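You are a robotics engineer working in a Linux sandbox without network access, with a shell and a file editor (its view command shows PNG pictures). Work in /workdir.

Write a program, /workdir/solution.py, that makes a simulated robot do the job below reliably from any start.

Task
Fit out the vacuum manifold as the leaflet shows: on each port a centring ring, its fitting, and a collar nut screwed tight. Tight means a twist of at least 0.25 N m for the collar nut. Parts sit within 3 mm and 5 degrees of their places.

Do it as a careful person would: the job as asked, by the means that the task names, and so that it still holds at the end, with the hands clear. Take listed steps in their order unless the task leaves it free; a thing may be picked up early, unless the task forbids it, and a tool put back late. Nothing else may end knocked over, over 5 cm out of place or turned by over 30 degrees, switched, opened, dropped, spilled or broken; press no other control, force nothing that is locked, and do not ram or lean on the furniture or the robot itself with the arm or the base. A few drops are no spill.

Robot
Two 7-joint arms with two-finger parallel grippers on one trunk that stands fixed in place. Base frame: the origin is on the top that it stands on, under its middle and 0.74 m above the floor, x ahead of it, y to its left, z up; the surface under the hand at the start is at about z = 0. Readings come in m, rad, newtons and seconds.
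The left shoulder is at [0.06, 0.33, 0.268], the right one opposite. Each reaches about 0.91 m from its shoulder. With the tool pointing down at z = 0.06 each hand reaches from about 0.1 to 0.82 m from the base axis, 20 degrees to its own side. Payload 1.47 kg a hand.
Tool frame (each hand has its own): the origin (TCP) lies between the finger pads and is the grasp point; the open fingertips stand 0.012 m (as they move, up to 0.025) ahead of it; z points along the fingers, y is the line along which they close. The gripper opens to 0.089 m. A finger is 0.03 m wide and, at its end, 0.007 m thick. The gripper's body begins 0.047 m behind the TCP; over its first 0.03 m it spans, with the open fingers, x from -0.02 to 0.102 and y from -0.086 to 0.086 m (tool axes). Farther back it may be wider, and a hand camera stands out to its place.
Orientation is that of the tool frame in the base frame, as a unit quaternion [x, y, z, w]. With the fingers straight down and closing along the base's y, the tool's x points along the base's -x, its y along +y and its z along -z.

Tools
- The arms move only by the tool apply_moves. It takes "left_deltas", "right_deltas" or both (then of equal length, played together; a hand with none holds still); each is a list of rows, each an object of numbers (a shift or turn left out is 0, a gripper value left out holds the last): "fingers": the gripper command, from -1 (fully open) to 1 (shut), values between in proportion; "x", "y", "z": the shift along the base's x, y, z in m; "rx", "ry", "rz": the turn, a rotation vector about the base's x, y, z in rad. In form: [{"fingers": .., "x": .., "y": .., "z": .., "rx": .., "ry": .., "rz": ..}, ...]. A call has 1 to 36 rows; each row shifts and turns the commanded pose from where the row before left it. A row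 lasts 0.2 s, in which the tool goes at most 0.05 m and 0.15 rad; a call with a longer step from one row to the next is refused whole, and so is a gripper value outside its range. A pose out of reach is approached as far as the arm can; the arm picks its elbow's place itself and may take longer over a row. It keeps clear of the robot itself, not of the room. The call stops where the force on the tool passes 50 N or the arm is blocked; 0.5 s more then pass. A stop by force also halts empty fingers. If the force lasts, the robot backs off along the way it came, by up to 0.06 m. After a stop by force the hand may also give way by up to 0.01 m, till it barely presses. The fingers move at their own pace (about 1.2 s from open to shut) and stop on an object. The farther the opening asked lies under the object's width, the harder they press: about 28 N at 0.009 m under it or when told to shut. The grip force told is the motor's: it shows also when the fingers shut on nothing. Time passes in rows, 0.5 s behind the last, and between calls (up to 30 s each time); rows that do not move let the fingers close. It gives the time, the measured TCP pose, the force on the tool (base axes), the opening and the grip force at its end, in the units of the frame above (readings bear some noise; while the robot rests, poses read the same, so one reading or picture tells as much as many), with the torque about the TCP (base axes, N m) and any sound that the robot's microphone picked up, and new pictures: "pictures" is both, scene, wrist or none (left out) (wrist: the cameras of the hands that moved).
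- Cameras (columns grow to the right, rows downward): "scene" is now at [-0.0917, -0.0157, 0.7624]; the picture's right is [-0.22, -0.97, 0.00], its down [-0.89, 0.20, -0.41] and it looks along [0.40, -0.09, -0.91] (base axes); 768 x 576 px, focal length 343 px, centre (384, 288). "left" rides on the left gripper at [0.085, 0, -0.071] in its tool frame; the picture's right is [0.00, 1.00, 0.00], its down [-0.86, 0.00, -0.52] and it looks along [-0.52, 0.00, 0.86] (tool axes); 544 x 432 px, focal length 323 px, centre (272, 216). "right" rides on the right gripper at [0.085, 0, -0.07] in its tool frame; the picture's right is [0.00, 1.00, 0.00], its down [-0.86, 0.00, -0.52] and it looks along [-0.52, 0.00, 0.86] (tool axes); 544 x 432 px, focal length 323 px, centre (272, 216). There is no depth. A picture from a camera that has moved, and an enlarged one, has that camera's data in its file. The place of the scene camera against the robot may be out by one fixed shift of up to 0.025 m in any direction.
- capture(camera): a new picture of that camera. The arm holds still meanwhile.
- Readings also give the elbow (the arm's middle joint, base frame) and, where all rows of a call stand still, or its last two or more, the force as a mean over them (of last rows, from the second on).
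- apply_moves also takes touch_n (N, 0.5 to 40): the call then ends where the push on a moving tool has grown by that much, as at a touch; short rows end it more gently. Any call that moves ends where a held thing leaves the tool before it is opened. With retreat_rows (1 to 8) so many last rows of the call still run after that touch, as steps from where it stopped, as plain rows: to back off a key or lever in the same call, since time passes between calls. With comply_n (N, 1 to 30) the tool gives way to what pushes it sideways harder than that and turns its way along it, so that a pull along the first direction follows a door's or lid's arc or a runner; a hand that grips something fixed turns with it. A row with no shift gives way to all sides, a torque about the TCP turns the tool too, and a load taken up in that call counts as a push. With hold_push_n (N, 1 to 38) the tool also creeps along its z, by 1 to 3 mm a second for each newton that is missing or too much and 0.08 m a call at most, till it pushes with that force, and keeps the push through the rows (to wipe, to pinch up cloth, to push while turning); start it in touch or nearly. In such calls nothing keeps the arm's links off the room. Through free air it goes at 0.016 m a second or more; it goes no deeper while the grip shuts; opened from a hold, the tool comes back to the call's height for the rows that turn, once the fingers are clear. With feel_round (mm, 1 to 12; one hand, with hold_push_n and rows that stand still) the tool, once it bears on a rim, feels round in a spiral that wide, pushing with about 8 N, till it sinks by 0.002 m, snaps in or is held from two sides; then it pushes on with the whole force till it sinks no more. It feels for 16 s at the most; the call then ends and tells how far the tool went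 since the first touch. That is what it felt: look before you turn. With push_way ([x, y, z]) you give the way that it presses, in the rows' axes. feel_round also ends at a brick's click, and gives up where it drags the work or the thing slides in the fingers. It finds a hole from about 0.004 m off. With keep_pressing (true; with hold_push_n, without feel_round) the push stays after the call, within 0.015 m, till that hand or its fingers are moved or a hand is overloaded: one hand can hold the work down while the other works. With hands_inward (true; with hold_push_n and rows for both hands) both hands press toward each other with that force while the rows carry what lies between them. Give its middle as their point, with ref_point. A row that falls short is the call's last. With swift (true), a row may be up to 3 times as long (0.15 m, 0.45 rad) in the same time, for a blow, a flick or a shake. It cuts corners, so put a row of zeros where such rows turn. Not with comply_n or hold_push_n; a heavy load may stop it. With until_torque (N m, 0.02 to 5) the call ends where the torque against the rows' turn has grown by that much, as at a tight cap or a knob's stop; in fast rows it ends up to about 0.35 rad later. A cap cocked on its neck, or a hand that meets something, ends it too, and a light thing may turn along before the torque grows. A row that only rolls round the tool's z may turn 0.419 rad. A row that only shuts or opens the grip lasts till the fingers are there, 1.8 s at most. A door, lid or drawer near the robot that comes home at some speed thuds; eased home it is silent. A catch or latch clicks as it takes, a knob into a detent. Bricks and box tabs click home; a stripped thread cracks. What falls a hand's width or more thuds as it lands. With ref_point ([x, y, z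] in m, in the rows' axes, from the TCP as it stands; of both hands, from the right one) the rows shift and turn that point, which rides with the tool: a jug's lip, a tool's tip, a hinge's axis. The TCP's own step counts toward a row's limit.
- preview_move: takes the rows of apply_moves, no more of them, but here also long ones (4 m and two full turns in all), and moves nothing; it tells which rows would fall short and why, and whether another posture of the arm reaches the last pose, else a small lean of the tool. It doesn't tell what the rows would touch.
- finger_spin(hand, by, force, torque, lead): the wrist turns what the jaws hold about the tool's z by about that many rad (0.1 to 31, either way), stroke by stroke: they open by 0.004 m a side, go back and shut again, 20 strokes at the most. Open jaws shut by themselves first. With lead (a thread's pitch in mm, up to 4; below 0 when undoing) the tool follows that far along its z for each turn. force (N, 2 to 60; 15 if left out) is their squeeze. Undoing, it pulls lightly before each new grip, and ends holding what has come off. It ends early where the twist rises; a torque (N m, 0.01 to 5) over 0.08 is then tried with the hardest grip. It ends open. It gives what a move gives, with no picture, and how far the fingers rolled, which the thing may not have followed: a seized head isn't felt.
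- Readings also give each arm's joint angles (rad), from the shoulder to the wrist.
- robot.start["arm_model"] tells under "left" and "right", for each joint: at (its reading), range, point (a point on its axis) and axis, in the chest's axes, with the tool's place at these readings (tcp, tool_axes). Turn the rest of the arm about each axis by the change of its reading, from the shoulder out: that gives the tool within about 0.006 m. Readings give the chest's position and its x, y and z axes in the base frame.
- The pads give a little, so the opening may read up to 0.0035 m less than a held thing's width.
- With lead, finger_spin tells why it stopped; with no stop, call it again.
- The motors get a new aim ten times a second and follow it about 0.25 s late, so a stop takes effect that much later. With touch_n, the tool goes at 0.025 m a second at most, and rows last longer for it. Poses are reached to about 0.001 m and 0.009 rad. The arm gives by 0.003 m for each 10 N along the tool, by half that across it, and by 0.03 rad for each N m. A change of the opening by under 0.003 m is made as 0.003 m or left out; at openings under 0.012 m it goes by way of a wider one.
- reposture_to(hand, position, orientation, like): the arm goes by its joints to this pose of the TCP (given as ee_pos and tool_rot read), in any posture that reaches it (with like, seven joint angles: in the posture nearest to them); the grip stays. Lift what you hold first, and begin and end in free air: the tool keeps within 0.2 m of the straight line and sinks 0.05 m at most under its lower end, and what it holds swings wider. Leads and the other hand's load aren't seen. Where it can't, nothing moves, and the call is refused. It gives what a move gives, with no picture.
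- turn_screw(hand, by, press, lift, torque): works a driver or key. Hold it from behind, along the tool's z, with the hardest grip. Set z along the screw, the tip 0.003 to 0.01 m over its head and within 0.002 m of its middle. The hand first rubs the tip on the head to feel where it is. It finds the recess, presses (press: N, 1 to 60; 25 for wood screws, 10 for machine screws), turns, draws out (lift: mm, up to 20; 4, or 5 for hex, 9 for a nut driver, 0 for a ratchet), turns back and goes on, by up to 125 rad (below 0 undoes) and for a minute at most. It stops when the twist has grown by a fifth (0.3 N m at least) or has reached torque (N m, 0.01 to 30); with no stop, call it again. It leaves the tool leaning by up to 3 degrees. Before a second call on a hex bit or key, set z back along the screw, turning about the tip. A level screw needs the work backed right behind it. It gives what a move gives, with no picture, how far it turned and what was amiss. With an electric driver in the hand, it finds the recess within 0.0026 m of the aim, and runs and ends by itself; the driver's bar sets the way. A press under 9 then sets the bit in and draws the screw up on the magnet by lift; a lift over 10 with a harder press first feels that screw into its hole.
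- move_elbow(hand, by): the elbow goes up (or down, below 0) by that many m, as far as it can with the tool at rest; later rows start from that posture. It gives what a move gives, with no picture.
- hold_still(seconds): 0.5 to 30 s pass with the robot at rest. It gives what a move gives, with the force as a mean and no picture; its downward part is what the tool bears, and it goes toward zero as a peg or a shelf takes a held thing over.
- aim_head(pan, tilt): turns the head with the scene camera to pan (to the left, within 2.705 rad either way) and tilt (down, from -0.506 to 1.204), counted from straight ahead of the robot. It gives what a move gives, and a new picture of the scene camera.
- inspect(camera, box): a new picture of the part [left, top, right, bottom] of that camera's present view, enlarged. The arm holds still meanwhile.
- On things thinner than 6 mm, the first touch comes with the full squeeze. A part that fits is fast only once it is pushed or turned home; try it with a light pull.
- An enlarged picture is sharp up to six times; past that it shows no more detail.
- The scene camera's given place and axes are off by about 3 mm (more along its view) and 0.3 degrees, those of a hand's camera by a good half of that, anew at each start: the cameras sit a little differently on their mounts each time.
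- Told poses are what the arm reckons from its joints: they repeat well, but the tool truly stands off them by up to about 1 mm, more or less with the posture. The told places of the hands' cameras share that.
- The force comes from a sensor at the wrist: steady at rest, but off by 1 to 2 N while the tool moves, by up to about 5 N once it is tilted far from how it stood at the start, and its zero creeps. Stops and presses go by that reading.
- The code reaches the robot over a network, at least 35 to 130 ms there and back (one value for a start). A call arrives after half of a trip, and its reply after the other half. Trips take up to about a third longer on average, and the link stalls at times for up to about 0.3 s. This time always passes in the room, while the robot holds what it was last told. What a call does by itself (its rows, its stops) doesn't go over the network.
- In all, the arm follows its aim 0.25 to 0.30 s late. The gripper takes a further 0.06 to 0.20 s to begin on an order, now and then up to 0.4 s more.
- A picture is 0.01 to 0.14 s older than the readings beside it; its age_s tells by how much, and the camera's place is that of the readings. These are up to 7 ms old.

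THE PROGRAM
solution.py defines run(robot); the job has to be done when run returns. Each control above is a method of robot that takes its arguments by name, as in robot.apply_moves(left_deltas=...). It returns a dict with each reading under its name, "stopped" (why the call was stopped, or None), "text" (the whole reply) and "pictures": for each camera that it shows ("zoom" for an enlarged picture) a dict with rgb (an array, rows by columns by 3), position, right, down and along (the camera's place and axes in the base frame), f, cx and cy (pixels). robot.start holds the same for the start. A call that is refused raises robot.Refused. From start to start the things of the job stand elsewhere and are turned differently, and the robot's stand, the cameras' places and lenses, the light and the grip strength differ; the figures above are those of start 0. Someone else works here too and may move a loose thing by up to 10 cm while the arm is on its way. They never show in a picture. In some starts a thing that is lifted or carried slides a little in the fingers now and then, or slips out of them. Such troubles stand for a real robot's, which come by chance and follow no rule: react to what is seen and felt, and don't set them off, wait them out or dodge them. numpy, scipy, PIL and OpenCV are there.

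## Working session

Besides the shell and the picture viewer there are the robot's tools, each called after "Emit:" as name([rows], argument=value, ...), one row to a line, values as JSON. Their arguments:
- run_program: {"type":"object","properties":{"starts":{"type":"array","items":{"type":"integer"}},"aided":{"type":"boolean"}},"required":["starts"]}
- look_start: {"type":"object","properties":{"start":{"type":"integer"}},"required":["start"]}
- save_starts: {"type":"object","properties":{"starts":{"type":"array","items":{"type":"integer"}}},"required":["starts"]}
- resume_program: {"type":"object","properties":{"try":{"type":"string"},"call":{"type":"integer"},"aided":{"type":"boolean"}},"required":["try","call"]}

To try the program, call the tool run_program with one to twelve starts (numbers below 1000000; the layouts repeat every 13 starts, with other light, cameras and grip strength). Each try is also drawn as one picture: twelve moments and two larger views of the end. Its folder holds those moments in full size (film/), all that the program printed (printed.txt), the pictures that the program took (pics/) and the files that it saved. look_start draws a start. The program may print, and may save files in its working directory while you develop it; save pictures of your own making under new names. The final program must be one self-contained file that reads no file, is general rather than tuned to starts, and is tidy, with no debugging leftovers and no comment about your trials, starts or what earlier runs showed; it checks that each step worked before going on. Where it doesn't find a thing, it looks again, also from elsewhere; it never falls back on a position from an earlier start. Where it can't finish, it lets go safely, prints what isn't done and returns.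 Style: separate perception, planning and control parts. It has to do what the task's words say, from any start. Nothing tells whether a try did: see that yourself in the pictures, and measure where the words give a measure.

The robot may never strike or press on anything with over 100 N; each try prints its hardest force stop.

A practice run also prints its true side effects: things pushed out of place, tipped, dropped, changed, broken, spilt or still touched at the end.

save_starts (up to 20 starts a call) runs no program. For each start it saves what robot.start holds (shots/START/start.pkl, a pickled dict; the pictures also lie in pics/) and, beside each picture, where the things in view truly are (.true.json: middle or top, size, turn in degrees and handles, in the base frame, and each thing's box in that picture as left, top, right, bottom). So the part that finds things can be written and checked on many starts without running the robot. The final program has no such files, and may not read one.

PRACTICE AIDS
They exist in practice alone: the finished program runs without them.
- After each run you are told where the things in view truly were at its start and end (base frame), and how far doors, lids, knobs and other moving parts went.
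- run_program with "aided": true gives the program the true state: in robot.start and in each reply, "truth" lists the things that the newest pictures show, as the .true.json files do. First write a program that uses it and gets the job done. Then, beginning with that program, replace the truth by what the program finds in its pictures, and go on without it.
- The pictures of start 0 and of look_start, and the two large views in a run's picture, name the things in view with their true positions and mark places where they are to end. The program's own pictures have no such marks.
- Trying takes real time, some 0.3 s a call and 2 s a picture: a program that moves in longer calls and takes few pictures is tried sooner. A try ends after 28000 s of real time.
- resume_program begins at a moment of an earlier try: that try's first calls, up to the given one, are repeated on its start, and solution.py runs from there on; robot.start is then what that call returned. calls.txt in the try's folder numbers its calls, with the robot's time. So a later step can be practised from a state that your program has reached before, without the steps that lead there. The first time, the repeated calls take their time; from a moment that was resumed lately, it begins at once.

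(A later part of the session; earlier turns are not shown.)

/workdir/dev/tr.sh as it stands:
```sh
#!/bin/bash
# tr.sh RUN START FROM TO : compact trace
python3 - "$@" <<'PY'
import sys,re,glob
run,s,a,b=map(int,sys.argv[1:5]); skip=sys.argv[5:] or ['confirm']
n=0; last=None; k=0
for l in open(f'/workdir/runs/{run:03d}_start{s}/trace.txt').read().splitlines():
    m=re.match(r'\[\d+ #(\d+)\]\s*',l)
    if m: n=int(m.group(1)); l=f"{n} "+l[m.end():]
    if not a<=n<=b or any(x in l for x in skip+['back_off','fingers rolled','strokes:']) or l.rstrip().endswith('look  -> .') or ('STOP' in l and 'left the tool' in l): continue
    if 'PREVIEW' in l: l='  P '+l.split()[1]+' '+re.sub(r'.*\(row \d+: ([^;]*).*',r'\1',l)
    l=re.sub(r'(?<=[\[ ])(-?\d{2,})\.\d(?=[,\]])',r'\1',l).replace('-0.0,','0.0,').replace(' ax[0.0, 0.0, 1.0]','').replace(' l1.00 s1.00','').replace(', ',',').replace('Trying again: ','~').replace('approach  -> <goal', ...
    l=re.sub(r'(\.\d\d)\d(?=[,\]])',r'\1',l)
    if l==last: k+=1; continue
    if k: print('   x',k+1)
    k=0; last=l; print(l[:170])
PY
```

```bash
cd /workdir; dev/tr.sh 25 32 420 520 | head -14; echo; dev/tr.sh 25 33 150 400 confirm line_up uppermost find_held | head -90
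```

```text
455 look  -> .  cpu2.6
  P left the arm would meet the other arm
   x 18
~there is no clear way for the hand.
  P left the arm is stretched
  P left the arm would meet the other arm
  P right the arm would meet the other arm
   x 2
  P left the arm is stretched
  P left the arm would meet the other arm
  P right the arm would meet the other arm
   x 2
  P left the arm is stretched
  P left the arm would meet the other arm

150 look  -> . +<plug [360,121,-0.0] l0.94 s0.93> -plug
150 > pick_up [<plug [360,121,-0.0] l0.94 s0.93>]
152 go left [360,121,46] st[-0.61,0.37,0.05,0.0,0.0,-1.31] c0.02> 
158 grip left <plug [360,121,-0.0] l0.94 s0.93> -> True tcp[360,122,47] F[0.4,-0.1,0.1] op0.0256 sq28.4 held<plug [360,121,-0.0] ax[-0.00,0.0,1.0]>
159 > put_on 0
161 go left [260,-17,129] st[-1.05,0.4,0.13,0.0,0.0,-1.4] c0.00> 
165 lower_onto <ring [259,-17,72] l0.90 s0.94> -> True tcp[260,-18,129] F[-0.1,0.0,-1.2] op0.0256 sq27.8 held<plug [259,-17,82] ax[0.00,-0.00,1.0]>
168 > pick_up [<sensor [210,79,0.0] l0.94 s0.93>]
170 go left [210,79,46] st[-1.03,0.29,0.05,0.0,0.0,-1.41] c0.04> 
171 look  -> . -plug
176 grip left <sensor [209,75,0.0] l0.94 s0.93> -> True tcp[210,74,46] F[-0.1,0.0,0.3] op0.0268 sq28.5 held<sensor [210,74,0.0] ax[-0.00,0.00,1.0]>
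177 > put_on 1
179 go left [259,-108,128] st[-1.14,0.48,0.13,0.0,0.0,-1.48] c0.00> 
183 lower_onto <ring [259,-108,72] l0.89 s0.91> -> True tcp[260,-108,129] F[0.0,-0.1,-0.8] op0.0268 sq28.1 held<sensor [260,-107,83] ax[0.00,-0.00,1.0]>
186 > pick_up [<nozzle [265,179,0.0] l0.85 s0.88>]
188 go left [267,182,46] st[-0.62,0.25,0.05,0.25,-0.02,-1.65] c1.07> 
189 look  -> . -sensor
194 grip left <nozzle [264,179,0.0] l0.85 s0.88> -> True tcp[268,182,46] F[-0.1,0.0,0.3] op0.016 sq27.7 held<nozzle [265,178,-0.0]>
195 > set_down 
197 go left [272,163,46] st[-0.66,0.27,0.05,0.25,-0.01,-1.61] c-0.88> 
199 > lose <nozzle [270,160,-0.1]>
203 look  -> . +<nozzle [270,160,-0.0] l0.93 s0.83> -nozzle
203 > pick_up [<nozzle [270,160,-0.0] l0.93 s0.83>]
205 go left [270,160,45] st[-0.68,0.27,0.04,0.0,0.0,-1.59] c0.02> 
211 grip left <nozzle [270,160,-0.0] l0.93 s0.83> -> True tcp[269,160,44] F[0.0,0.1,0.3] op0.016 sq28.0 held<nozzle [270,160,-0.0]>
212 > put_on 2
214 go left [259,-198,126] st[-1.21,0.56,0.13,0.0,0.0,-1.58] c0.00> 
219 lower_onto <ring [260,-198,72] l0.92 s0.92> -> True tcp[259,-198,127] F[-0.2,0.0,-0.5] op0.016 sq27.9 held<nozzle [260,-197,82] ax[-0.00,0.00,1.0]>
222 > pick_up [<nut [329,-303,-0.0] l0.96 s0.80>,<nut [498,-358,-0.0] l0.96 s0.91>,<nut [152,-127,0.0] l0.94 s0.79>]
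224 go left [152,-127,29] st[-1.37,0.47,0.03,0.0,0.0,-1.6] c0.04> 
225 look  -> . -nozzle
230 grip left <nut [154,-128,0.0] l0.94 s0.79> -> True tcp[153,-128,29] F[0.1,-0.2,0.1] op0.0496 sq27.3 held<nut [154,-128,0.0] ax[0.0,0.00,1.0]>
231 > put_on 0
233 INJECT <nut [259,-18,178] ax[-0.00,0.00,1.0]>
~X nut.
237 > lose <nut [259,-18,178] ax[-0.00,0.00,1.0]>
239 look  -> . +<ring [396,-67,-0.0] l0.99 s1.00> -nut
~the left arm fell short of its goal.
247 look  -> . +<plug [380,74,19] ax[0.31,-0.93,-0.14] l0.92 s0.85> cpu5.9
249 go left [259,-108,210] st[-1.14,0.48,0.21,0.0,0.0,-0.84] c0.00> 
252 go left [259,-198,210] st[-1.21,0.56,0.21,0.0,0.0,-0.85] c0.00> 
253 > pick_up [<ring [396,-67,-0.0] l0.99 s1.00>]
256 go left [396,-67,27] st[-0.87,0.52,0.03,0.0,0.0,-2.27] c0.06>  cpu6.0
262 grip left <ring [395,-67,-0.0] l0.99 s1.00> -> True tcp[396,-67,27] F[-0.3,0.2,0.8] op0.0328 sq3.1 held<ring [395,-66,0.0] ax[0.0,-0.00,1.0]>
263 > put_on 0
265 go left [260,-17,99] st[-1.05,0.4,0.1,0.0,0.0,-1.05] c0.00> 
271 lower_onto <port [259,-18,60] l0.97 s0.92> -> True tcp[259,-18,100] F[1.4,-1.8,2.6] op0.0324 sq2.2 held<ring [259,-18,73] ax[-0.00,0.00,1.0]>
274 > pick_up [<plug [380,74,19] ax[0.31,-0.93,-0.14] l0.92 s0.85>]
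277 go left [390,45,31] st[-0.71,0.44,0.03,0.19,0.32,-0.54] c5.40> 
279 look  -> . -ring
~the hand met something on its way down.
284 > pick_up [<plug [381,72,18] ax[0.31,-0.94,-0.10] l0.92 s0.85>]
291 go right [390,45,30] st[0.85,0.5,0.03,0.22,-0.13,1.04] c6.01> 
~the hand met something on its way down.
296 > pick_up [<plug [380,73,18] ax[0.31,-0.94,-0.11] l0.92 s0.85>]
299 go right [392,38,30] st[0.84,0.5,0.03,-0.22,0.12,1.05] c7.77> 
~the hand met something on its way down.
306 > pick_up [<plug [380,74,18] ax[0.30,-0.94,-0.12] l0.92 s0.85>]
309 go right [391,38,30] st[0.84,0.5,0.03,-0.22,0.12,-2.09] c7.81> 
~the hand met something on its way down.
316 > pick_up [<plug [381,73,18] ax[0.30,-0.94,-0.10] l0.92 s0.85>]
318 go right [389,47,29] st[0.85,0.5,0.03,0.11,-0.06,-2.11] c6.21> 
~the hand met something on its way down.
325 look  -> . +<nut [436,41,24] ax[-0.98,0.18,0.00] l0.80 s1.00>
325 > pick_up [<plug [381,72,18] ax[0.31,-0.94,-0.09] l0.92 s0.85>]
325 > pick_up [<nut [436,41,24] ax[-0.98,0.18,0.00] l0.80 s1.00>]
328 go right [414,46,40] st[0.82,0.52,0.04,-0.84,-0.54,-1.0] c2.28> 
330 look  -> . +<nut [409,47,24] ax[0.98,-0.18,-0.00] l0.76 s1.00> -nut
334 grip right <nut [409,47,24] ax[0.98,-0.18,0.00] l0.80 s1.00> -> True tcp[412,46,40] F[-0.5,0.9,-0.5] op0.0492 sq28.1 held<nut [409,47,24] ax[0.98,-0.18,0.00]>
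335 > set_down 
338 go right [370,170,40] st[1.02,0.59,0.04,-0.85,-0.52,-1.02] c5.51> 
340 > lose <nut [366,170,24] ax[1.0,0.00,-0.00]>
345 look  -> . +<nut [366,170,25] ax[1.0,-0.00,-0.00] l0.91 s0.98> -nut cpu2.7
345 > pick_up [<plug [381,72,18] ax[0.31,-0.94,-0.09] l0.92 s0.85>]
348 go right [391,40,31] st[0.84,0.5,0.03,0.54,-0.31,1.05] c4.19>  cpu2.1
350 look  -> . +<nut [368,168,25] ax[1.0,-0.00,-0.00] l0.88 s1.00> -nut
355 grip right <plug [380,72,18] ax[0.30,-0.94,-0.09] l0.92 s0.85> -> True tcp[390,40,31] F[-0.9,-1.0,1.4] op0.0252 sq27.7 held<plug [380,72,18] ax[0.30,-0.94,-0.09]>
356 > set_down 
359 go right [274,112,33] st[1.12,0.49,0.03,0.44,-0.3,0.97] c10.53> 
361 > lose <plug [258,139,17] ax[0.49,-0.86,0.00]>
366 look  -> . +<plug [258,140,18] ax[0.49,-0.86,-0.09] l0.97 s0.74> -plug cpu3.0
366 > pick_up [<plug [258,140,18] ax[0.49,-0.86,-0.09] l0.97 s0.74>]
368 go right [275,110,31] st[1.12,0.49,0.03,0.52,-0.35,0.97] c4.17> 
374 grip right <plug [258,140,18] ax[0.49,-0.86,-0.09] l0.97 s0.74> -> True tcp[274,110,31] F[-0.9,-1.1,1.2] op0.0252 sq28.3 held<plug [257,140,18] ax[0.49,-0.86,-0.09]>
375 > set_down 
377 go right [274,111,33] st[1.12,0.49,0.03,0.44,-0.3,0.98] c10.40> 
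379 > lose <plug [258,140,18] ax[0.50,-0.86,-0.00]>
383 look  -> . +<plug [258,140,18] ax[0.49,-0.86,-0.09] l0.97 s0.75> -plug
383 > pick_up [<plug [258,140,18] ax[0.49,-0.86,-0.09] l0.97 s0.75>]
385 go right [275,110,31] st[1.12,0.49,0.03,0.52,-0.35,0.98] c4.16> 
```

```bash
cd /workdir && dev/tr.sh 25 31 125 300 confirm line_up uppermost find_held "> lose" | head -60; echo; dev/tr.sh 25 34 200 420 confirm line_up uppermost find_held "> lose" | head -60
```

```text
125 grip right <ring [160,130,0.0] l0.99 s1.00> -> True tcp[159,131,27] F[-0.1,-0.6,0.6] op0.0328 sq2.6 held<ring [160,130,-0.0]>
126 > put_on 2
128 go right [260,-197,99] st[0.59,0.24,0.1,0.0,0.0,-1.98] c0.00> 
132 lower_onto <port [260,-197,60] l0.95 s0.85> -> True tcp[261,-197,101] F[0.5,-0.1,0.3] op0.0328 sq2.3 held<ring [260,-197,74] ax[0.00,0.0,1.0]>
135 > pick_up [<plug [270,143,0.0] l0.95 s0.84>]
137 go right [270,143,46] st[1.15,0.52,0.05,0.0,0.0,-2.02] c0.07> 
138 look  -> . -ring
143 grip right <plug [271,142,0.0] l0.95 s0.84> -> True tcp[270,142,46] F[0.5,-0.1,0.6] op0.0257 sq27.7 held<plug [270,141,-0.0] ax[-0.00,-0.00,1.0]>
144 > put_on 0
146 heard: thud
146 INJECT <plug [271,76,136] ax[-0.00,-0.00,1.0]>
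~X plug.
151 look  -> . -plug
~the right arm fell short of its goal.
155 look  -> . +<plug [209,226,18] ax[0.47,-0.87,-0.11] l0.93 s0.91> cpu3.6
157 go right [260,-18,210] st[1.0,0.37,0.21,0.0,0.0,-1.59] c0.40> 
160 go right [260,-108,210] st[0.84,0.3,0.21,0.0,0.0,-1.59] c0.00> 
163 go right [260,-198,210] st[0.58,0.24,0.21,0.0,0.0,-1.59] c0.00> 
164 > pick_up [<plug [209,226,18] ax[0.47,-0.87,-0.11] l0.93 s0.91>]
166 go right [229,191,29] st[1.26,0.55,0.03,0.73,-0.68,0.82] c2.83> 
172 grip right <plug [211,224,18] ax[0.47,-0.86,-0.13] l0.93 s0.91> -> True tcp[231,189,28] F[-1.0,0.7,0.7] op0.0257 sq28.2 held<plug [211,224,18] ax[0.47,-0.86,-0.13]>
173 > set_down 
  P right joint 1 at its end (1 is at the shoulder)
   x 2
179 go right [244,134,38] st[1.19,0.5,0.04,0.71,0.02,-1.54] c-0.85> 
185 look  -> . -plug
188 go right [339,22,330] st[0.9,0.45,0.33,0.0,0.0,-1.1] c0.02> 
190 look  -> . +<plug [228,140,0.0] l0.98 s0.81> cpu3.1
190 > pick_up [<plug [228,140,0.0] l0.98 s0.81>]
193 go right [228,140,46] st[1.23,0.5,0.05,0.0,0.0,-1.05] c0.07> 
199 grip right <plug [229,140,0.0] l0.98 s0.81> -> True tcp[229,140,46] F[0.4,-0.1,0.1] op0.0257 sq28.0 held<plug [229,141,0.0] ax[0.00,-0.00,1.0]>
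200 > put_on 0
203 heard: thud,thud
203 INJECT <plug [259,13,136] ax[-0.00,-0.00,1.0]>
~X plug.
209 look  -> . -plug
212 go right [260,-18,210] st[1.0,0.37,0.21,0.0,0.0,-1.01] c0.00> 
215 go right [260,-108,210] st[0.84,0.3,0.21,0.0,0.0,-1.01] c0.00> 
219 go right [260,-198,210] st[0.58,0.24,0.21,0.0,0.0,-1.01] c0.00> 
223 go right [339,22,330] st[0.9,0.45,0.33,0.0,0.0,-1.1] c0.02> 
225 look  -> . +<plug [143,14,47] ax[0.0,0.0,-1.0] l0.99 s0.89> cpu3.0
225 > pick_up [<plug [143,14,47] ax[0.0,0.0,-1.0] l0.99 s0.89>]
  P left the arm would meet the robot's body
  P left joint 7 at its end (1 is at the shoulder)
  P right the arm would meet the other arm
   x 2
  P left joint 2,4 at its end (1 is at the shoulder)
237 go left [145,23,27] st[-1.3,0.32,0.03,-0.49,-1.01,-0.45] c8.35>  cpu5.3
240 STOP apply_moves stopped in row 2 (left hand): the arm was blocked (forearm on something outside)
~the left forearm leant on something,up to 39 N.
242 > pick_up [<plug [143,13,47] ax[0.0,0.0,-1.0] l0.99 s0.89>]
  P left the arm would meet the robot's body
  P left joint 5,6 at its end (1 is at the shoulder)
251 go left [148,21,27] st[-1.29,0.32,0.03,-0.81,-0.78,-0.8] c8.08>  cpu4.8
~the left forearm leant on something,up to 37 N.
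256 > pick_up [<plug [141,13,47] ax[0.0,0.0,-1.0] l0.99 s0.89>]
  P left the arm would meet the robot's body
   x 2
  P left joint 5,6,7 at its end (1 is at the shoulder)
  P left joint 6,7 at its end (1 is at the shoulder)

204 lower_onto <ring [261,-109,72] l0.94 s0.67> -> True tcp[261,-109,129] F[-0.9,0.9,-1.0] op0.0269 sq27.8 held<sensor [261,-109,82] ax[-0.00,-0.00,1.0]>
207 > pick_up [<nozzle [144,-95,0.0] l0.92 s0.88>]
209 go left [144,-95,45] st[-1.37,0.43,0.05,0.0,0.0,-0.72] c0.04> 
210 look  -> . -sensor
215 grip left <nozzle [142,-96,0.0] l0.92 s0.88> -> True tcp[142,-96,45] F[-0.8,0.3,-0.3] op0.0161 sq27.9 held<nozzle [142,-96,-0.0] ax[0.00,-0.00,1.0]>
216 > put_on 2
218 heard: thud
218 INJECT <nozzle [157,-93,135] ax[-0.00,0.00,1.0]>
~X nozzle.
228 look  -> . +<nozzle [166,-149,19] ax[0.79,-0.54,-0.25] l0.95 s0.79> -nozzle cpu5.6
~the left arm fell short of its goal.
236 look  -> .  cpu6.7
239 go left [261,-109,210] st[-1.14,0.48,0.21,0.0,0.0,-0.72] c0.00> 
242 go left [260,-199,210] st[-1.21,0.57,0.21,0.0,0.0,-0.72] c0.00> 
243 > pick_up [<nozzle [166,-149,19] ax[0.79,-0.54,-0.25] l0.95 s0.79>]
245 go left [191,-166,27] st[-1.31,0.51,0.03,0.0,0.0,-2.43] c8.34> 
251 grip left <nozzle [166,-146,19] ax[0.78,-0.57,-0.23] l0.95 s0.79> -> True tcp[192,-165,27] F[-0.5,0.6,0.0] op0.0156 sq28.5 held<nozzle [166,-147,19] ax[0.80,-0.55,-0.
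252 > set_down 
255 go left [234,121,33] st[-0.87,0.27,0.03,0.22,-0.08,-1.92] c5.67> 
261 look  -> . -nozzle
264 go left [157,78,330] st[-1.2,0.27,0.33,0.0,0.0,-1.1] c0.01> 
276 look  -> . +<nozzle [210,110,19] ax[0.92,0.28,-0.24] l1.00 s0.74> cpu8.8
276 > pick_up [<nozzle [210,110,19] ax[0.92,0.28,-0.24] l1.00 s0.74>]
283 go right [247,122,26] st[1.18,0.49,0.03,0.87,0.72,2.26] c3.09> 
289 grip right <nozzle [209,112,19] ax[0.92,0.29,-0.25] l1.00 s0.74> -> True tcp[246,124,27] F[0.0,0.1,3.1] op0.0156 sq27.9 held<nozzle [209,113,19] ax[0.92,0.28,-0.25]>
290 > set_down 
292 go right [232,116,35] st[1.2,0.48,0.04,-0.6,-0.36,2.11] c-0.89> 
298 look  -> . +<nozzle [250,120,0.0] l0.99 s0.90> -nozzle
298 > pick_up [<nozzle [250,120,0.0] l0.99 s0.90>]
301 go right [250,120,45] st[1.17,0.49,0.05,0.0,0.0,2.15] c0.01> 
307 grip right <nozzle [251,120,0.0] l0.99 s0.90> -> True tcp[250,120,45] F[-1.0,-0.3,0.7] op0.0156 sq28.2 held<nozzle [251,119,0.0] ax[0.0,0.00,1.0]>
308 > put_on 2
310 INJECT <nozzle [260,-198,136] ax[-0.00,-0.00,1.0]>
~X nozzle.
320 look  -> . -nozzle cpu5.1
323 go right [261,-19,210] st[1.0,0.37,0.21,0.0,0.0,2.04] c0.00> 
326 go right [261,-109,210] st[0.83,0.3,0.21,0.0,0.0,2.04] c0.00> 
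329 go right [260,-199,210] st[0.58,0.24,0.21,0.0,0.0,2.04] c0.00> 
332 go right [227,-118,330] st[0.9,0.27,0.33,0.0,0.0,1.1] c0.01> 
341 look  -> . +<nozzle [403,-320,19] ax[0.50,0.82,-0.25] l1.00 s0.85> cpu8.2
341 > pick_up [<nozzle [403,-320,19] ax[0.50,0.82,-0.25] l1.00 s0.85>]
344 go right [416,-298,30] st[0.09,0.36,0.03,-0.2,0.15,0.93] c6.38> 
~the hand met something on its way down.
350 look  -> . -nozzle
352 go right [403,-223,330] st[0.3,0.36,0.33,0.0,0.0,1.1] c0.01> 
356 look  -> . +<nozzle [397,-324,20] ax[0.50,0.81,-0.27] l1.00 s0.95> cpu5.2
356 > pick_up [<nozzle [397,-324,20] ax[0.50,0.81,-0.27] l1.00 s0.95>]
359 go right [411,-302,31] st[0.08,0.35,0.03,0.61,-0.44,0.94] c10.46> 
365 grip right <nozzle [398,-324,19] ax[0.49,0.83,-0.26] l1.00 s0.95> -> True tcp[411,-300,32] F[-0.4,0.8,4.1] op0.0156 sq28.3 held<nozzle [397,-323,19] ax[0.50,0.82,-0.2
366 > set_down 
369 go right [390,-428,37] st[-0.29,0.34,0.04,-0.97,-0.29,-1.28] c5.51> 
375 look  -> . -nozzle
378 go right [357,-533,330] st[-0.6,0.36,0.33,0.0,0.0,-1.1] c0.00> 
383 look  -> . +<nozzle [389,-407,19] ax[-0.01,-0.96,-0.25] l0.77 s0.89> cpu7.2
383 > pick_up [<nozzle [389,-407,19] ax[-0.01,-0.96,-0.25] l0.77 s0.89>]
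390 go right [388,-439,31] st[-0.32,0.35,0.03,0.6,0.19,-1.26] c4.89> 
~the hand met something on its way down.
395 > pick_up [<nozzle [390,-406,19] ax[-0.01,-0.96,-0.25] l0.77 s0.89>]
397 go right [389,-438,31] st[-0.32,0.35,0.03,0.6,0.19,1.88] c4.84> 
~the hand met something on its way down.
```

```bash
cd /workdir && wc -l src/*.py && cat build.sh && cat dev/h3.py && cat src/p0_geometry.py
```

```text
  262 src/p0_geometry.py
  632 src/p1_perception.py
  259 src/p2_planning.py
  163 src/p3_control.py
  425 src/p4_job.py
 1741 total
#!/bin/bash
# build.sh [final]  : final file, or with the development wrapper (+ extra files)
cd /workdir
python3 - "$@" <<'PY'
import sys,glob
s="\n\n".join(open(f).read() for f in sorted(glob.glob('src/p*.py')))
open('dev/clean.py','w').write(s)
if sys.argv[1:]!=['final']: s+=open('dev/wrap.py').read()+"".join(open(f).read() for f in sys.argv[1:])
compile(s,'solution.py','exec'); open('solution.py','w').write(s); print(len(s.splitlines()),'lines')
PY

# ---- recovery test: the fingers are opened in mid-carry now and then
_play = Arm.play; _RNG = []; _DROPS = [4]
def _dropping(arm, rows, **options):
    if not _RNG: _RNG.append(np.random.default_rng(int(abs(arm.tool.p).sum() * 1e5) + _SEED))
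    rng = _RNG[0]
    far = norm(np.array([sum(r.get(c, 0) for r in rows) for c in "xy"])) > 0.05
    if arm.load and far and not options and _DROPS[0] and rng.random() < (0.25 if arm.load.shape is RING else 0.45):
        _DROPS[0] -= 1; k = int(rng.integers(1, min(len(rows), 30))); op = arm.opening; ring = arm.load.shape is RING
        with suppress(Mishap): _play(arm, rows[:k] + [r | arm.finger_row(arm.load.shape.width + 0.006) for r in rows[k:k + 2]])
        print(f"[{_T[0]:.0f} #{len(_LOG)}]    INJECT {_fmt(arm.held)}")
        with suppress(Mishap): _play(arm, [arm.finger_row(arm.load.shape.width + 0.008)])
        with suppress(Mishap): _play(arm, [arm.finger_row(op if ring else 0)])
        raise Mishap("X " + _fmt(arm.load.shape))
    return _play(arm, rows, **options)
Arm.play = _dropping
_SEED = 0
"""Fit out the vacuum manifold: a centring ring, a fitting and a tight collar nut on each port.

The file has five parts: geometry, perception, planning, control and the job itself.
Lengths are in metres and angles in radians, but part outlines are in millimetres.
"""
import copy
import itertools
from contextlib import suppress
from dataclasses import dataclass, field, replace
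from functools import cached_property, lru_cache

import cv2
import numpy as np
from scipy import ndimage
from scipy.optimize import least_squares
from scipy.spatial.transform import Rotation

# ======================================================================================
# Geometry: poses, the parts and the gripper
# ======================================================================================

X, Y, Z = np.eye(3)


def turn(vector):
    return Rotation.from_rotvec(vector).as_matrix()


def rotation_vector(matrix):
    return Rotation.from_matrix(matrix).as_rotvec()


def norm(vectors):
    return np.linalg.norm(vectors, axis=-1)


def unit(vectors):
    return vectors / np.maximum(norm(vectors), 1e-12)[..., None]


def wrap(angle):
    return (angle + np.pi) % (2 * np.pi) - np.pi


def heading(angle):
    return np.stack([np.cos(angle), np.sin(angle), np.zeros_like(angle)], -1)


def bearing(vector):
    return np.arctan2(vector[1], vector[0])


def level(vector):
    return vector * (1, 1, 0)


def angle_between(a, b):
    return np.arctan2(norm(np.cross(a, b)), a @ b)


def swing(a, b):
    """The shortest rotation that takes direction a to direction b."""
    axis = np.cross(a, b)
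    return turn((unit(axis) if norm(axis) > 1e-9 else X) * angle_between(a, b))


def grid(*axes):
    return np.stack(np.meshgrid(*axes, indexing="ij"), -1).reshape(-1, len(axes))


def ramp(values, zero, one):
    return np.clip((values - zero) / (one - zero), 0, 1)


@dataclass(eq=False)
class Pose:
    p: np.ndarray
    R: np.ndarray = field(default_factory=lambda: np.eye(3))

    def __matmul__(self, other):
        if isinstance(other, Pose):
            return Pose(self.R @ other.p + self.p, self.R @ other.R)
        return other @ self.R.T + self.p

    def inverse(self):
        back = np.linalg.inv(self.R)
        return Pose(-back @ self.p, back)

    def shifted(self, by):
        return Pose(self.p + by, self.R)

    def turned(self, matrix, about):
        return Pose(about + matrix @ (self.p - about), matrix @ self.R)

    @property
    def axis(self):
        return self.R[:, 2]


BENCH, BLACK, DARK, BRASS, BLUE, PALE, MIRROR = range(7)


class Shape:
    """A solid of revolution about z with its foot at z = 0.

    Each outline row holds a radius, a height, the finish of the face that runs on to the
    next row, and whether this corner shows as a line even where it is no silhouette.
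    `cue` is the finish to search for. `grip` holds the gripped diameter, the height of the
    grip on the axis and how far the fingertips reach past that point.
    """

    def __init__(self, name, cue, grip, outline):
        self.name, self.cue = name, cue
        self.width, self.waist, self.overlap = grip[0] / 1000, Z * grip[1] / 1000, grip[2] / 1000
        rows = np.array(outline, float)
        self.corners = rows[:, :2] / 1000
        self.sides = np.roll(self.corners, -1, 0) - self.corners
        self.normals = unit(self.sides[:, ::-1] * (1, -1))
        self.finish, self.creased = rows[:, 2].astype(int), rows[:, 3] > 0
        self.radius, self.height = self.corners.max(0)
        self.middle = Z * self.height / 2
        self.extent = np.hypot(self.radius, self.height / 2)
        spokes = heading(np.linspace(0, 2 * np.pi, 16, endpoint=False))
        outer = cv2.convexHull(self.corners.astype(np.float32))[:, 0]
        self.hull = np.concatenate([spokes * r + Z * z for r, z in outer if r > 0])

    def cast(self, eye, rays):
        """For each ray the multiple of it at which it meets the solid, and the face it meets."""
        (r, z), (dr, dz) = self.corners.T, self.sides.T
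        dx, dy, up = rays.T[:, :, None]
        flat = dz == 0
        with np.errstate(all="ignore"):
            slope = dr / dz
            base = r + slope * (eye[2] - z)
            a = dx * dx + dy * dy - (slope * up) ** 2
            b = eye[0] * dx + eye[1] * dy - base * slope * up
            c = eye[0] ** 2 + eye[1] ** 2 - base ** 2
            t = np.where(flat, (z - eye[2]) / up, (-b - np.sign(dz) * np.sqrt(b * b - a * c)) / a)
            along = np.where(flat, (np.hypot(eye[0] + t * dx, eye[1] + t * dy) - r) / dr,
                             (eye[2] + t * up - z) / dz)
            t = np.where((along >= 0) & (along <= 1) & (t > 0), t, np.inf)
        return t.min(1), t.argmin(1)

    def lines(self, eye, spacing=0.0015):
        """Points on the creases and silhouettes that show from `eye`, and their tangents."""
        points, tangents = [], []
        for k, (r, z) in enumerate(self.corners):
            spokes = heading(np.linspace(0, 2 * np.pi, int(2 * np.pi * r / spacing), endpoint=False))
            sight = np.c_[spokes @ eye - r, np.full(len(spokes), eye[2] - z)]
            shows = self.creased[k] | ((sight @ self.normals[k] > 0) != (sight @ self.normals[k - 1] > 0))
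            points.append(spokes[shows] * r + Z * z)
            tangents.append(np.cross(Z, spokes[shows]))
            dr, dz = self.sides[k]
            grazing = (r + (eye[2] - z) * dr / dz) / (norm(eye[:2]) + 1e-9) if dz > 0.0025 else 1
            for side in (-1, 1) if abs(grazing) < 1 else ():
                spoke = heading(bearing(eye) + side * np.arccos(grazing))
                foot, edge = spoke * r + Z * z, spoke * dr + Z * dz
                count = int(norm(np.cross(edge, unit(eye - foot))) / spacing)
                points.append(foot + np.outer((np.arange(count) + 0.5) / max(count, 1), edge))
                tangents.append(np.tile(unit(edge), (count, 1)))
        points, tangents = np.concatenate(points), np.concatenate(tangents)
        reach, _ = self.cast(eye, points - eye)
        seen = (1 - reach) * norm(points - eye) < 0.0005
        return points[seen], tangents[seen]


FLANGE = [(0, 5, MIRROR, 0), (13.8, 5, MIRROR, 0), (13.8, 0, MIRROR, 1), (17.3, 0, MIRROR, 0),
          (18, 0.7, MIRROR, 1), (18, 7.2, PALE, 1), (17.2, 8, PALE, 0), (11, 8, MIRROR, 0)]
RING = Shape("centring ring", BLACK, (36, 7, 3.5), [
    (9.9, 0, PALE, 1), (11.65, 0, MIRROR, 1), (12.6, 1, MIRROR, 0), (12.6, 4, BLACK, 0),
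    (16.5, 4, BLACK, 0), (18, 5.5, BLACK, 0), (18, 8.5, BLACK, 0), (16.5, 10, BLACK, 0),
    (12.6, 10, MIRROR, 0), (12.6, 13, MIRROR, 0), (11.65, 14, PALE, 1), (9.9, 14, MIRROR, 1)])
PLUG = Shape("vent plug", DARK, (25.5, 33, 11), FLANGE + [
    (11, 14.2, BRASS, 0), (12, 14.2, BRASS, 1), (12, 28.7, BRASS, 1), (6, 28.7, BRASS, 0),
    (6, 34.4, DARK, 0), (12.7, 34.4, DARK, 0), (12.8, 45.1, DARK, 0), (12.1, 46.9, DARK, 0),
    (3.2, 47, BRASS, 1), (0, 47, MIRROR, 0)])
SENSOR = Shape("vacuum sensor", BLUE, (27, 33, 11), FLANGE + [
    (11, 14, BLUE, 0), (12.4, 14, BLUE, 0), (13.4, 15.2, BLUE, 0), (13.4, 25.7, PALE, 1),
    (13.4, 36.1, BLUE, 1), (13.4, 47.6, BLUE, 0), (11.9, 49.2, BLUE, 0), (5.9, 49.2, DARK, 1),
    (5.9, 52, DARK, 0), (0, 52, MIRROR, 0)])
NOZZLE = Shape("hose nozzle", PALE, (16, 31, 11), FLANGE + [
    (11, 14, PALE, 0), (8.3, 14, MIRROR, 0), (8.2, 45.3, MIRROR, 0), (6.55, 48, PALE, 1),
    (5.05, 48, BLACK, 1), (0, 48, MIRROR, 0)])
NUT = Shape("collar nut", BRASS, (50, 13, 6), [
    (21, 0, BRASS, 1), (24.2, 0, BRASS, 1), (24.9, 0.9, BRASS, 0), (25, 25.2, BRASS, 0),
    (24.2, 26, BRASS, 1), (14.9, 26, BRASS, 1), (15, 23.7, BRASS, 0), (15.8, 23, BRASS, 0),
    (21, 23, BRASS, 0)])
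PORT = Shape("port", BLACK, (40, 8, 0), [
    (0, 0, MIRROR, 0), (20, 0, MIRROR, 0), (20, 15, MIRROR, 0), (19, 16, PALE, 1),
    (13.8, 16, BLACK, 1), (13.8, 1, BLACK, 0), (0, 1, MIRROR, 0)])

FITTINGS = {"VENT": PLUG, "GAUGE": SENSOR, "HOSE": NOZZLE}
LOOSE_SHAPES = (RING, PLUG, SENSOR, NOZZLE, NUT)
PORTS = range(len(FITTINGS))
PORT_SPACING = 0.090
TUBE_HEIGHT = 0.038
PORT_TOP = 0.076
# The height of each part's foot over the bench when it is home.
SEAT = {PORT: PORT_TOP - PORT.height, RING: 0.072, PLUG: 0.082, SENSOR: 0.082, NOZZLE: 0.082,
        NUT: 0.067}
THREAD_PITCH = 0.002
THREAD_LENGTH = 0.006

FULL_OPENING = 0.089
FINGER_HALF_WIDTH = 0.015


def fingertip(opening):
    """How far the fingertips stand ahead of the TCP; they swing forward as they shut."""
    return np.interp(opening, (0.022, 0.036, 0.049, 0.067, 0.089),
                     (0.025, 0.0241, 0.0228, 0.0194, 0.012))


def finger_boxes(opening):
    """Low and high corners, in the tool frame, of the boxes round the fingers and their links."""
    tip, inner, half = fingertip(opening), opening / 2, FINGER_HALF_WIDTH + 0.0005
    one_side = np.array([[(-half, inner, tip - 0.040), (half, inner + 0.007, tip)],
                         [(-0.009, inner, tip - 0.040), (0.009, inner + 0.013, tip - 0.008)],
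                         [(-0.014, inner, tip - 0.056), (0.014, inner + 0.022, tip - 0.040)],
                         [(-0.014, inner, -0.085), (0.014, 0.053 + 0.75 * inner, tip - 0.056)]])
    return np.concatenate([one_side, one_side * (1, -1, 1)])


BODY_BOXES = np.array([[(-0.026, -0.052, -0.080), (0.026, 0.052, -0.047)],
                       [(-0.034, -0.052, -0.150), (0.034, 0.052, -0.080)],
                       [(-0.040, -0.045, -0.220), (0.040, 0.045, -0.150)],
                       [(-0.058, -0.022, -0.125), (-0.030, 0.022, -0.078)],
                       [(0.030, -0.006, -0.125), (0.075, 0.006, -0.085)],
                       [(0.070, -0.014, -0.100), (0.108, 0.014, -0.062)]])


@dataclass(eq=False)
class Block:
    """A box with rounded upright edges; without length and width it is a cylinder."""
    pose: Pose
    height: float
    radius: float = 0.0
    half_sides: tuple = (0.0, 0.0)

    def distance(self, points):
        local = (points - self.pose.p) @ self.pose.R
        aside = norm(np.maximum(abs(local[..., :2]) - self.half_sides, 0)) - self.radius
        return np.maximum(aside, abs(local[..., 2] - self.height / 2) - self.height / 2)

    @property
    def middle(self):
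        return self.pose @ (Z * self.height / 2)

    @property
    def hull(self):
        spokes = heading((np.arange(16) + 0.5) * np.pi / 8)
        foot = spokes * self.radius + np.sign(spokes) * (*self.half_sides, 0)
        return self.pose @ np.concatenate([foot, foot + Z * self.height])


# The camera post with its foot and bracket, and the bases of the arms.
ROBOT_STAND = [Block(Pose(np.array([0.0, 0.0, 0.0])), 0.09, radius=0.05),
               Block(Pose(np.array([-0.01, 0.0, 0.09])), 0.017, half_sides=(0.09, 0.026)),
               Block(Pose(np.array([-0.008, 0.0, 0.1])), 0.7, half_sides=(0.023, 0.015)),
               *(Block(Pose(np.array([0.06, y, 0.0])), 0.33, radius=0.063) for y in (0.33, -0.33))]
# The room that the shoulders may take up as they turn.
SHOULDERS = [Block(Pose(np.array([0.06, y, 0.2])), 0.3, radius=0.13) for y in (0.33, -0.33)]
```

```bash
cd /workdir && cat src/p2_planning.py
```

```text
# ======================================================================================
# Planning: where a hand should go, and by which way
# ======================================================================================

DOWN = np.diag([-1.0, 1.0, -1.0])
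YAWS = np.linspace(0, 2 * np.pi, 36, endpoint=False)
JAW_PLAY = 0.014  # how much wider than a part the fingers open round it
HOVER = 0.05  # the gap through which the camera sees a port past the held part
WRIST_LENGTH, WRIST_OFFSET = 0.247, 0.076  # from the TCP to the wrist joint, along and across the tool
UNDERSIDE = np.concatenate([[-Z], leaning(2.3, 6), leaning(np.pi / 2, 6)])


class Reach:
    """One arm's workspace. A stance is a tool pose as seen from the shoulder: azimuth, radius,
    height, two leans and the roll, which is zero when the camera points outward."""

    def __init__(self, shoulder):
        self.shoulder, self.outward = shoulder, np.sign(shoulder[1])

    def pose(self, stance):
        azimuth, radius, height, *lean, roll = stance
        return Pose(level(self.shoulder) + radius * heading(azimuth) + Z * height,
                    turn(Z * azimuth) @ turn((*lean, 0)) @ turn(Z * (np.pi + roll)) @ DOWN)

    def stance(self, pose, roll_near=0.0):
        offset = level(pose.p - self.shoulder)
        attitude = turn(-Z * bearing(offset)) @ pose.R
        lean = swing(-Z, attitude[:, 2])
        roll = roll_near + wrap(bearing(lean.T @ attitude[:, 0]) - roll_near)
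        return np.array([bearing(offset), norm(offset), pose.p[2], *rotation_vector(lean)[:2], roll])

    def stretch(self, point, axis=-Z):
        """0 with the elbow at ease, 1 with the arm as folded or as straight as it goes."""
        wrist = point - WRIST_LENGTH * axis - self.shoulder
        span = np.hypot(wrist @ axis, norm(np.cross(wrist, axis)) - WRIST_OFFSET)
        return np.maximum((0.19 - span) / 0.08, (span - 0.575) / 0.05).clip(0)

    def strain(self, pose):
        """The cost of a pose near the ends of the joints; infinite beyond them."""
        worst = max(self.stretch(pose.p, pose.axis), (abs(self.stance(pose)[5]) - 2.1) / 0.65)
        return 0.5 * worst ** 2 if worst < 1 else np.inf

    def serves(self, part):
        """Whether the arm can work at ease over this part."""
        return self.stretch(part.middle + Z * 0.1) < 0.45

    def limbs(self, pose):
        """Points on the underside of the wrist and the forearm at this tool pose, with the elbow up."""
        cuff = pose.p - np.outer((0.19, WRIST_LENGTH), pose.axis)
        wrist = cuff[1] + WRIST_OFFSET * np.cross(unit(np.cross(pose.axis, self.shoulder - cuff[1])), pose.axis)
        elbow = self.shoulder + 0.35 * level(cuff[1] - self.shoulder) + 0.23 * Z
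        forearm = wrist + np.outer((0, 0.25, 0.5), elbow - wrist)
        return np.concatenate([*(cuff[:, None] + 0.05 * UNDERSIDE), *(forearm[:, None] + 0.065 * UNDERSIDE)])

    def resting_place(self, roll):
        return self.pose((self.outward * 0.9, 0.3, 0.36, 0, 0, np.clip(roll, -1.5, 1.5)))


@lru_cache
def gripper_points(opening):
    """Points all over the gripper, in the tool frame."""
    points = []
    for boxes, spacing in ((finger_boxes(opening), 0.016), (BODY_BOXES, 0.027)):
        for low, high in boxes:
            shares = grid(*[np.linspace(0, 1, int(side / spacing) + 2) for side in abs(high - low)])
            points.append(low + shares[(shares % 1 == 0).any(1)] * (high - low))
    return np.concatenate(points)


class Room:
    """The obstacles at one moment: known solids, and the space that was never seen to be free."""

    def __init__(self, scene, more_blocks=()):
        self.map, self.blocks = scene.map, [*scene.blocks(), *ROBOT_STAND, *more_blocks]
        widened = ndimage.grey_dilation(ndimage.grey_erosion(self.map.ceiling, 3), 7) - 0.04
        self.ceiling = np.maximum(ndimage.gaussian_filter(self.map.ceiling, 1.5), widened)

    def gap(self, points, target=None):
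        """How near the points come to a known solid other than the target part and its port."""
        def spared(block):
            return target and block.radius and norm(level(block.middle - target.middle)) < 0.015

        return min(block.distance(points).min() for block in self.blocks if not spared(block))

    def risk(self, points):
        """How deep the points reach into unseen space."""
        return max(0.0, np.max(self.map.at(self.ceiling, points) - points[:, 2]))

    def hazard(self, reach, pose, hand, wanted_gap, target=None):
        """The cost of what the hand's points and the limbs, which feel no touch, may meet at this pose."""
        hand, limbs = pose @ hand, reach.limbs(pose)
        gap = self.gap(hand, target)
        if limbs[:, 2].min() < 0.16:
            gap = min([gap] + [block.distance(limbs).min() for block in self.blocks if block not in ROBOT_STAND])
        if gap < 0.002 or min(hand[:, 2].min(), limbs[:, 2].min()) < 0.001:
            return np.inf
        crowding = max(0.0, -min(block.distance(hand).min() for block in SHOULDERS))
        return 3 * max(0.0, 1 - gap / wanted_gap) ** 2 + 15 * crowding + 25 * self.risk(hand) + 40 * self.risk(limbs)

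    def elbow_room(self):
        """For each cell of the map, how far off the nearest thing is."""
        free = ndimage.distance_transform_edt(self.map.ceiling < 0.01) * self.map.CELL
        cells = self.map.cells
        return np.min([free] + [block.distance(cells + Z * block.pose.p[2]) for block in self.blocks], 0)


@dataclass(eq=False)
class Goal:
    """A pose for an arm's tool, entered in a straight line from a stand-off, to work on a target."""
    arm: "Arm"
    pose: Pose
    standoff: Pose
    opening: float
    cost: float = 0.0
    target: Part = None


def ranked(goals, room, shunned, tries=24, dearest=np.inf):
    """The feasible goals, best first; those like a shunned pose or an earlier goal come later."""
    places, attitudes = np.array([goal.pose.p for goal in goals]), np.array([goal.pose.R for goal in goals])

    def resemblance(pose):
        return np.exp(-(norm(places - pose.p) / 0.05) ** 2 - 8 * np.sum((attitudes - pose.R) ** 2, (1, 2)))

    def difficulty(goal):
        reach, way = goal.arm.reach, np.linspace(0, goal.standoff.p - goal.pose.p, 4)
        strain = max(reach.strain(goal.pose), reach.strain(goal.standoff))
        if np.isinf(strain):
            return strain
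        swept = np.concatenate(gripper_points(goal.opening) + (way @ goal.pose.R)[:, None])
        roll = abs(reach.stance(goal.pose)[5] - goal.arm.stance[5])
        hidden = goal.target and room.gap(np.linspace(goal.pose @ goal.arm.camera.pose.p, goal.target.pose.p, 15), goal.target) < 0.008
        return strain + 0.03 * roll + 0.5 * bool(hidden) + room.hazard(reach, goal.pose, swept, 0.013, goal.target)

    costs = np.array([goal.cost for goal in goals], float) + 2 * sum(resemblance(pose) for pose in shunned)
    rated = set()
    while tries and costs.min() < dearest:
        best = costs.argmin()
        if best in rated:
            yield goals[best]
            costs += resemblance(goals[best].pose)
            costs[best], tries = np.inf, tries - 1
        else:
            rated.add(best)
            costs[best] += difficulty(goals[best])


def plan_route(reach, start, pose, room, hand, slanted):
    """Poses that lead up, round the shoulder and down to `pose`, as low as is safe; or None.

    The hand rises and sinks on the spot, or, on a slanted route, while it goes.
    """
    end = reach.stance(pose)
    change = end - start
    steps = np.max(abs(change) * ((start[1] + end[1]) / 0.06, 1 / 0.03, 0, 10, 10, 1 / 0.27))
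    shares = np.linspace(0, 1, min(int(steps) + 2, 26))
    timings = [shares, ramp(shares, 0, 0.4), ramp(shares, 0.6, 1)]
    best, least = None, np.inf
    for lift, outward, rolling in itertools.product(np.arange(0, 0.3, 0.04), range(3), range(3)):
        height = max(start[2], end[2]) + lift
        cost = 4 * lift + 0.1 * (outward > 0) + 0.1 * (rolling > 0)
        if cost >= least or height > 0.45:
            continue
        progress = np.stack([timings[k] for k in (0, outward, 0, outward, outward, rolling)], 1)
        cruise = start + progress * change
        cruise[:, 2] = np.interp(shares, (0, 0.5, 0.6, 1), (start[2], height, height, end[2])) if slanted else height
        rise = np.linspace(start, cruise[0], int((cruise[0, 2] - start[2]) / 0.03) + 1)[1:]
        sink = np.linspace(end, cruise[-1], int((cruise[-1, 2] - end[2]) / 0.03) + 1)[1:]
        for stance in (*cruise[1:-1], *rise, *sink):
            tool = reach.pose(stance)
            cost += room.hazard(reach, tool, hand, 0.025) + 20 * max(0, reach.stretch(tool.p, tool.axis) - 0.9)
            if cost >= least:
                break
        else:
            best, least = [reach.pose(stance) for stance in cruise] + [pose], cost
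    return best


def grasps(part, arm, cost=0.0):
    """All ways for the arm to grip the part across its waist, or, for lack of room, higher up and with less play."""
    shape, axis, top = part.shape, part.pose.axis, part.hull[:, 2].max()
    standing = abs(axis[2]) > 0.98
    yaws = YAWS if standing else bearing(axis) + np.array([0, np.pi])
    leans = np.arange(-4, 5) * 0.25 if part.tilt < 0.2 else np.arange(-9, 10) * 0.125
    tip = fingertip(shape.width)
    for yaw, lean in itertools.product(yaws, leans):
        attitude = turn(Z * yaw) @ DOWN @ turn(Y * lean)
        low_side = -np.sign(attitude[2, 0]) if lean else 0
        point = part.pose @ shape.waist - attitude @ (0.008 * low_side, 0, tip - shape.overlap)
        lowest = point[2] + attitude[2] @ (FINGER_HALF_WIDTH * low_side, 0, tip)
        clear, skew = max(SENSOR.height, top) + 0.015 - lowest, angle_between(axis, -attitude[:, 2])
        for cramped in (0, 1):
            pose = Pose(point + Z * max(0, 0.0025 - lowest, cramped * standing * min(0.008, top - lowest - 0.011)), attitude)
            for retreat in [Z, pose.axis / pose.axis[2]] if lean else [Z]:
                yield Goal(arm, pose, pose.shifted(clear * retreat), shape.width + JAW_PLAY / (1 + cramped),
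                           cost + 4 * skew + cramped, part)


def hemmed_in(scene, arms, shunned):
    """The loose parts that a hand can get at now, but hardly once the ports are built up."""
    towers = scene.manifold.towers(finished=True)

    def within_reach(part, blocks):
        return any(ranked([goal for arm in arms for goal in grasps(part, arm)], Room(scene, blocks), shunned, dearest=3))

    return [part for part in scene.loose if min(block.distance(part.middle) for block in towers) < 0.1
            and not within_reach(part, towers) and within_reach(part, ())]


def holding(load, yaw, spot, tilt=0.0):
    """The tool pose at which the load stands on this spot, with only this much of its tilt left."""
    righting = rotation_vector(swing(load.pose.axis, -Z))
    attitude = turn(Z * yaw) @ DOWN @ turn(righting - tilt * unit(righting))
    return Pose(spot - level(attitude @ load.middle) - Z * np.min(load.hull @ attitude[2]), attitude)


def placings(arm, load, home, below):
    """All ways for the arm to bring a load home on a port, over the part below."""
    rise = below.hull[:, 2].max() + HOVER - home.pose.p[2]
    poses = [holding(load, yaw, home.pose.p) for yaw in YAWS]
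    return [Goal(arm, pose, pose.shifted(Z * rise), load.shape.width + JAW_PLAY, target=home) for pose in poses]


def set_downs(arm, room, taker):
    """Ways for the arm to put its load on a free spot, where `taker` can grip it or stand it up."""
    cells, opening, goals = room.map.cells, arm.load.shape.width + JAW_PLAY, []
    merit = (np.minimum(room.elbow_room(), 0.09) - 0.1 * norm(cells - level(arm.tool.p))
             - 0.1 * arm.reach.stretch(cells) - 0.1 * taker.reach.stretch(cells)
             - 0.5 * np.max([0.13 - block.distance(cells + Z * 0.1) for block in ROBOT_STAND], 0).clip(0))
    for _ in range(5):
        spot = cells.reshape(-1, 3)[merit.argmax()]
        for yaw, tilt in itertools.product(YAWS, (0, 0.2, np.pi / 2)):
            pose = holding(arm.load, yaw, spot, tilt)
            goals.append(Goal(arm, pose, pose.shifted(Z * 0.06), opening, 4 * tilt - 10 * merit.max()))
            if tilt > 1:
                regrip = pose.turned(turn(rotation_vector(swing(Z, (pose @ arm.load.pose).axis)) / 2), spot + Z * 0.05)
                goals[-1].cost += min(5, taker.reach.strain(regrip) + room.hazard(taker.reach, regrip, gripper_points(opening), 0.013))
        merit[norm(cells - spot) < 0.07] = -np.inf
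    return goals


def vantages(arm, bench_map, chance, cost):
    """The arm's best places to look from, for a thing that has this chance of being on each cell."""
    cells, chance = bench_map.cells[::2, ::2], chance[::2, ::2] / chance[::2, ::2].sum()
    open_pixels, goals = arm.camera.past_fingers(Pose(np.zeros(3)), FULL_OPENING), []
    for stance in grid(np.arange(-4, 5) * 0.3, (0.27, 0.36, 0.45), (0.22, 0.33), [0], [0], np.arange(-2, 3) * 1.1):
        pose = arm.reach.pose(stance)
        camera = replace(arm.camera, pose=pose @ arm.camera.pose)
        gain = chance[bench_map.in_sight(camera, open_pixels, cells)].sum()
        goals.append(Goal(arm, pose, pose, FULL_OPENING, cost - 0.5 * np.log(gain + 1e-6)))
    return sorted(goals, key=lambda goal: goal.cost)[:150]


def overlooks(arm, point, height, roll):
    """Poses over this point, with a roll as near as may be to the one asked."""
    azimuth, radius = arm.reach.stance(Pose(point, DOWN))[:2]
    for change in np.arange(-4, 5) * 0.2:
        pose = arm.reach.pose((azimuth, radius, height, 0, 0, roll + change))
        yield Goal(arm, pose, pose, FULL_OPENING, abs(change))
```

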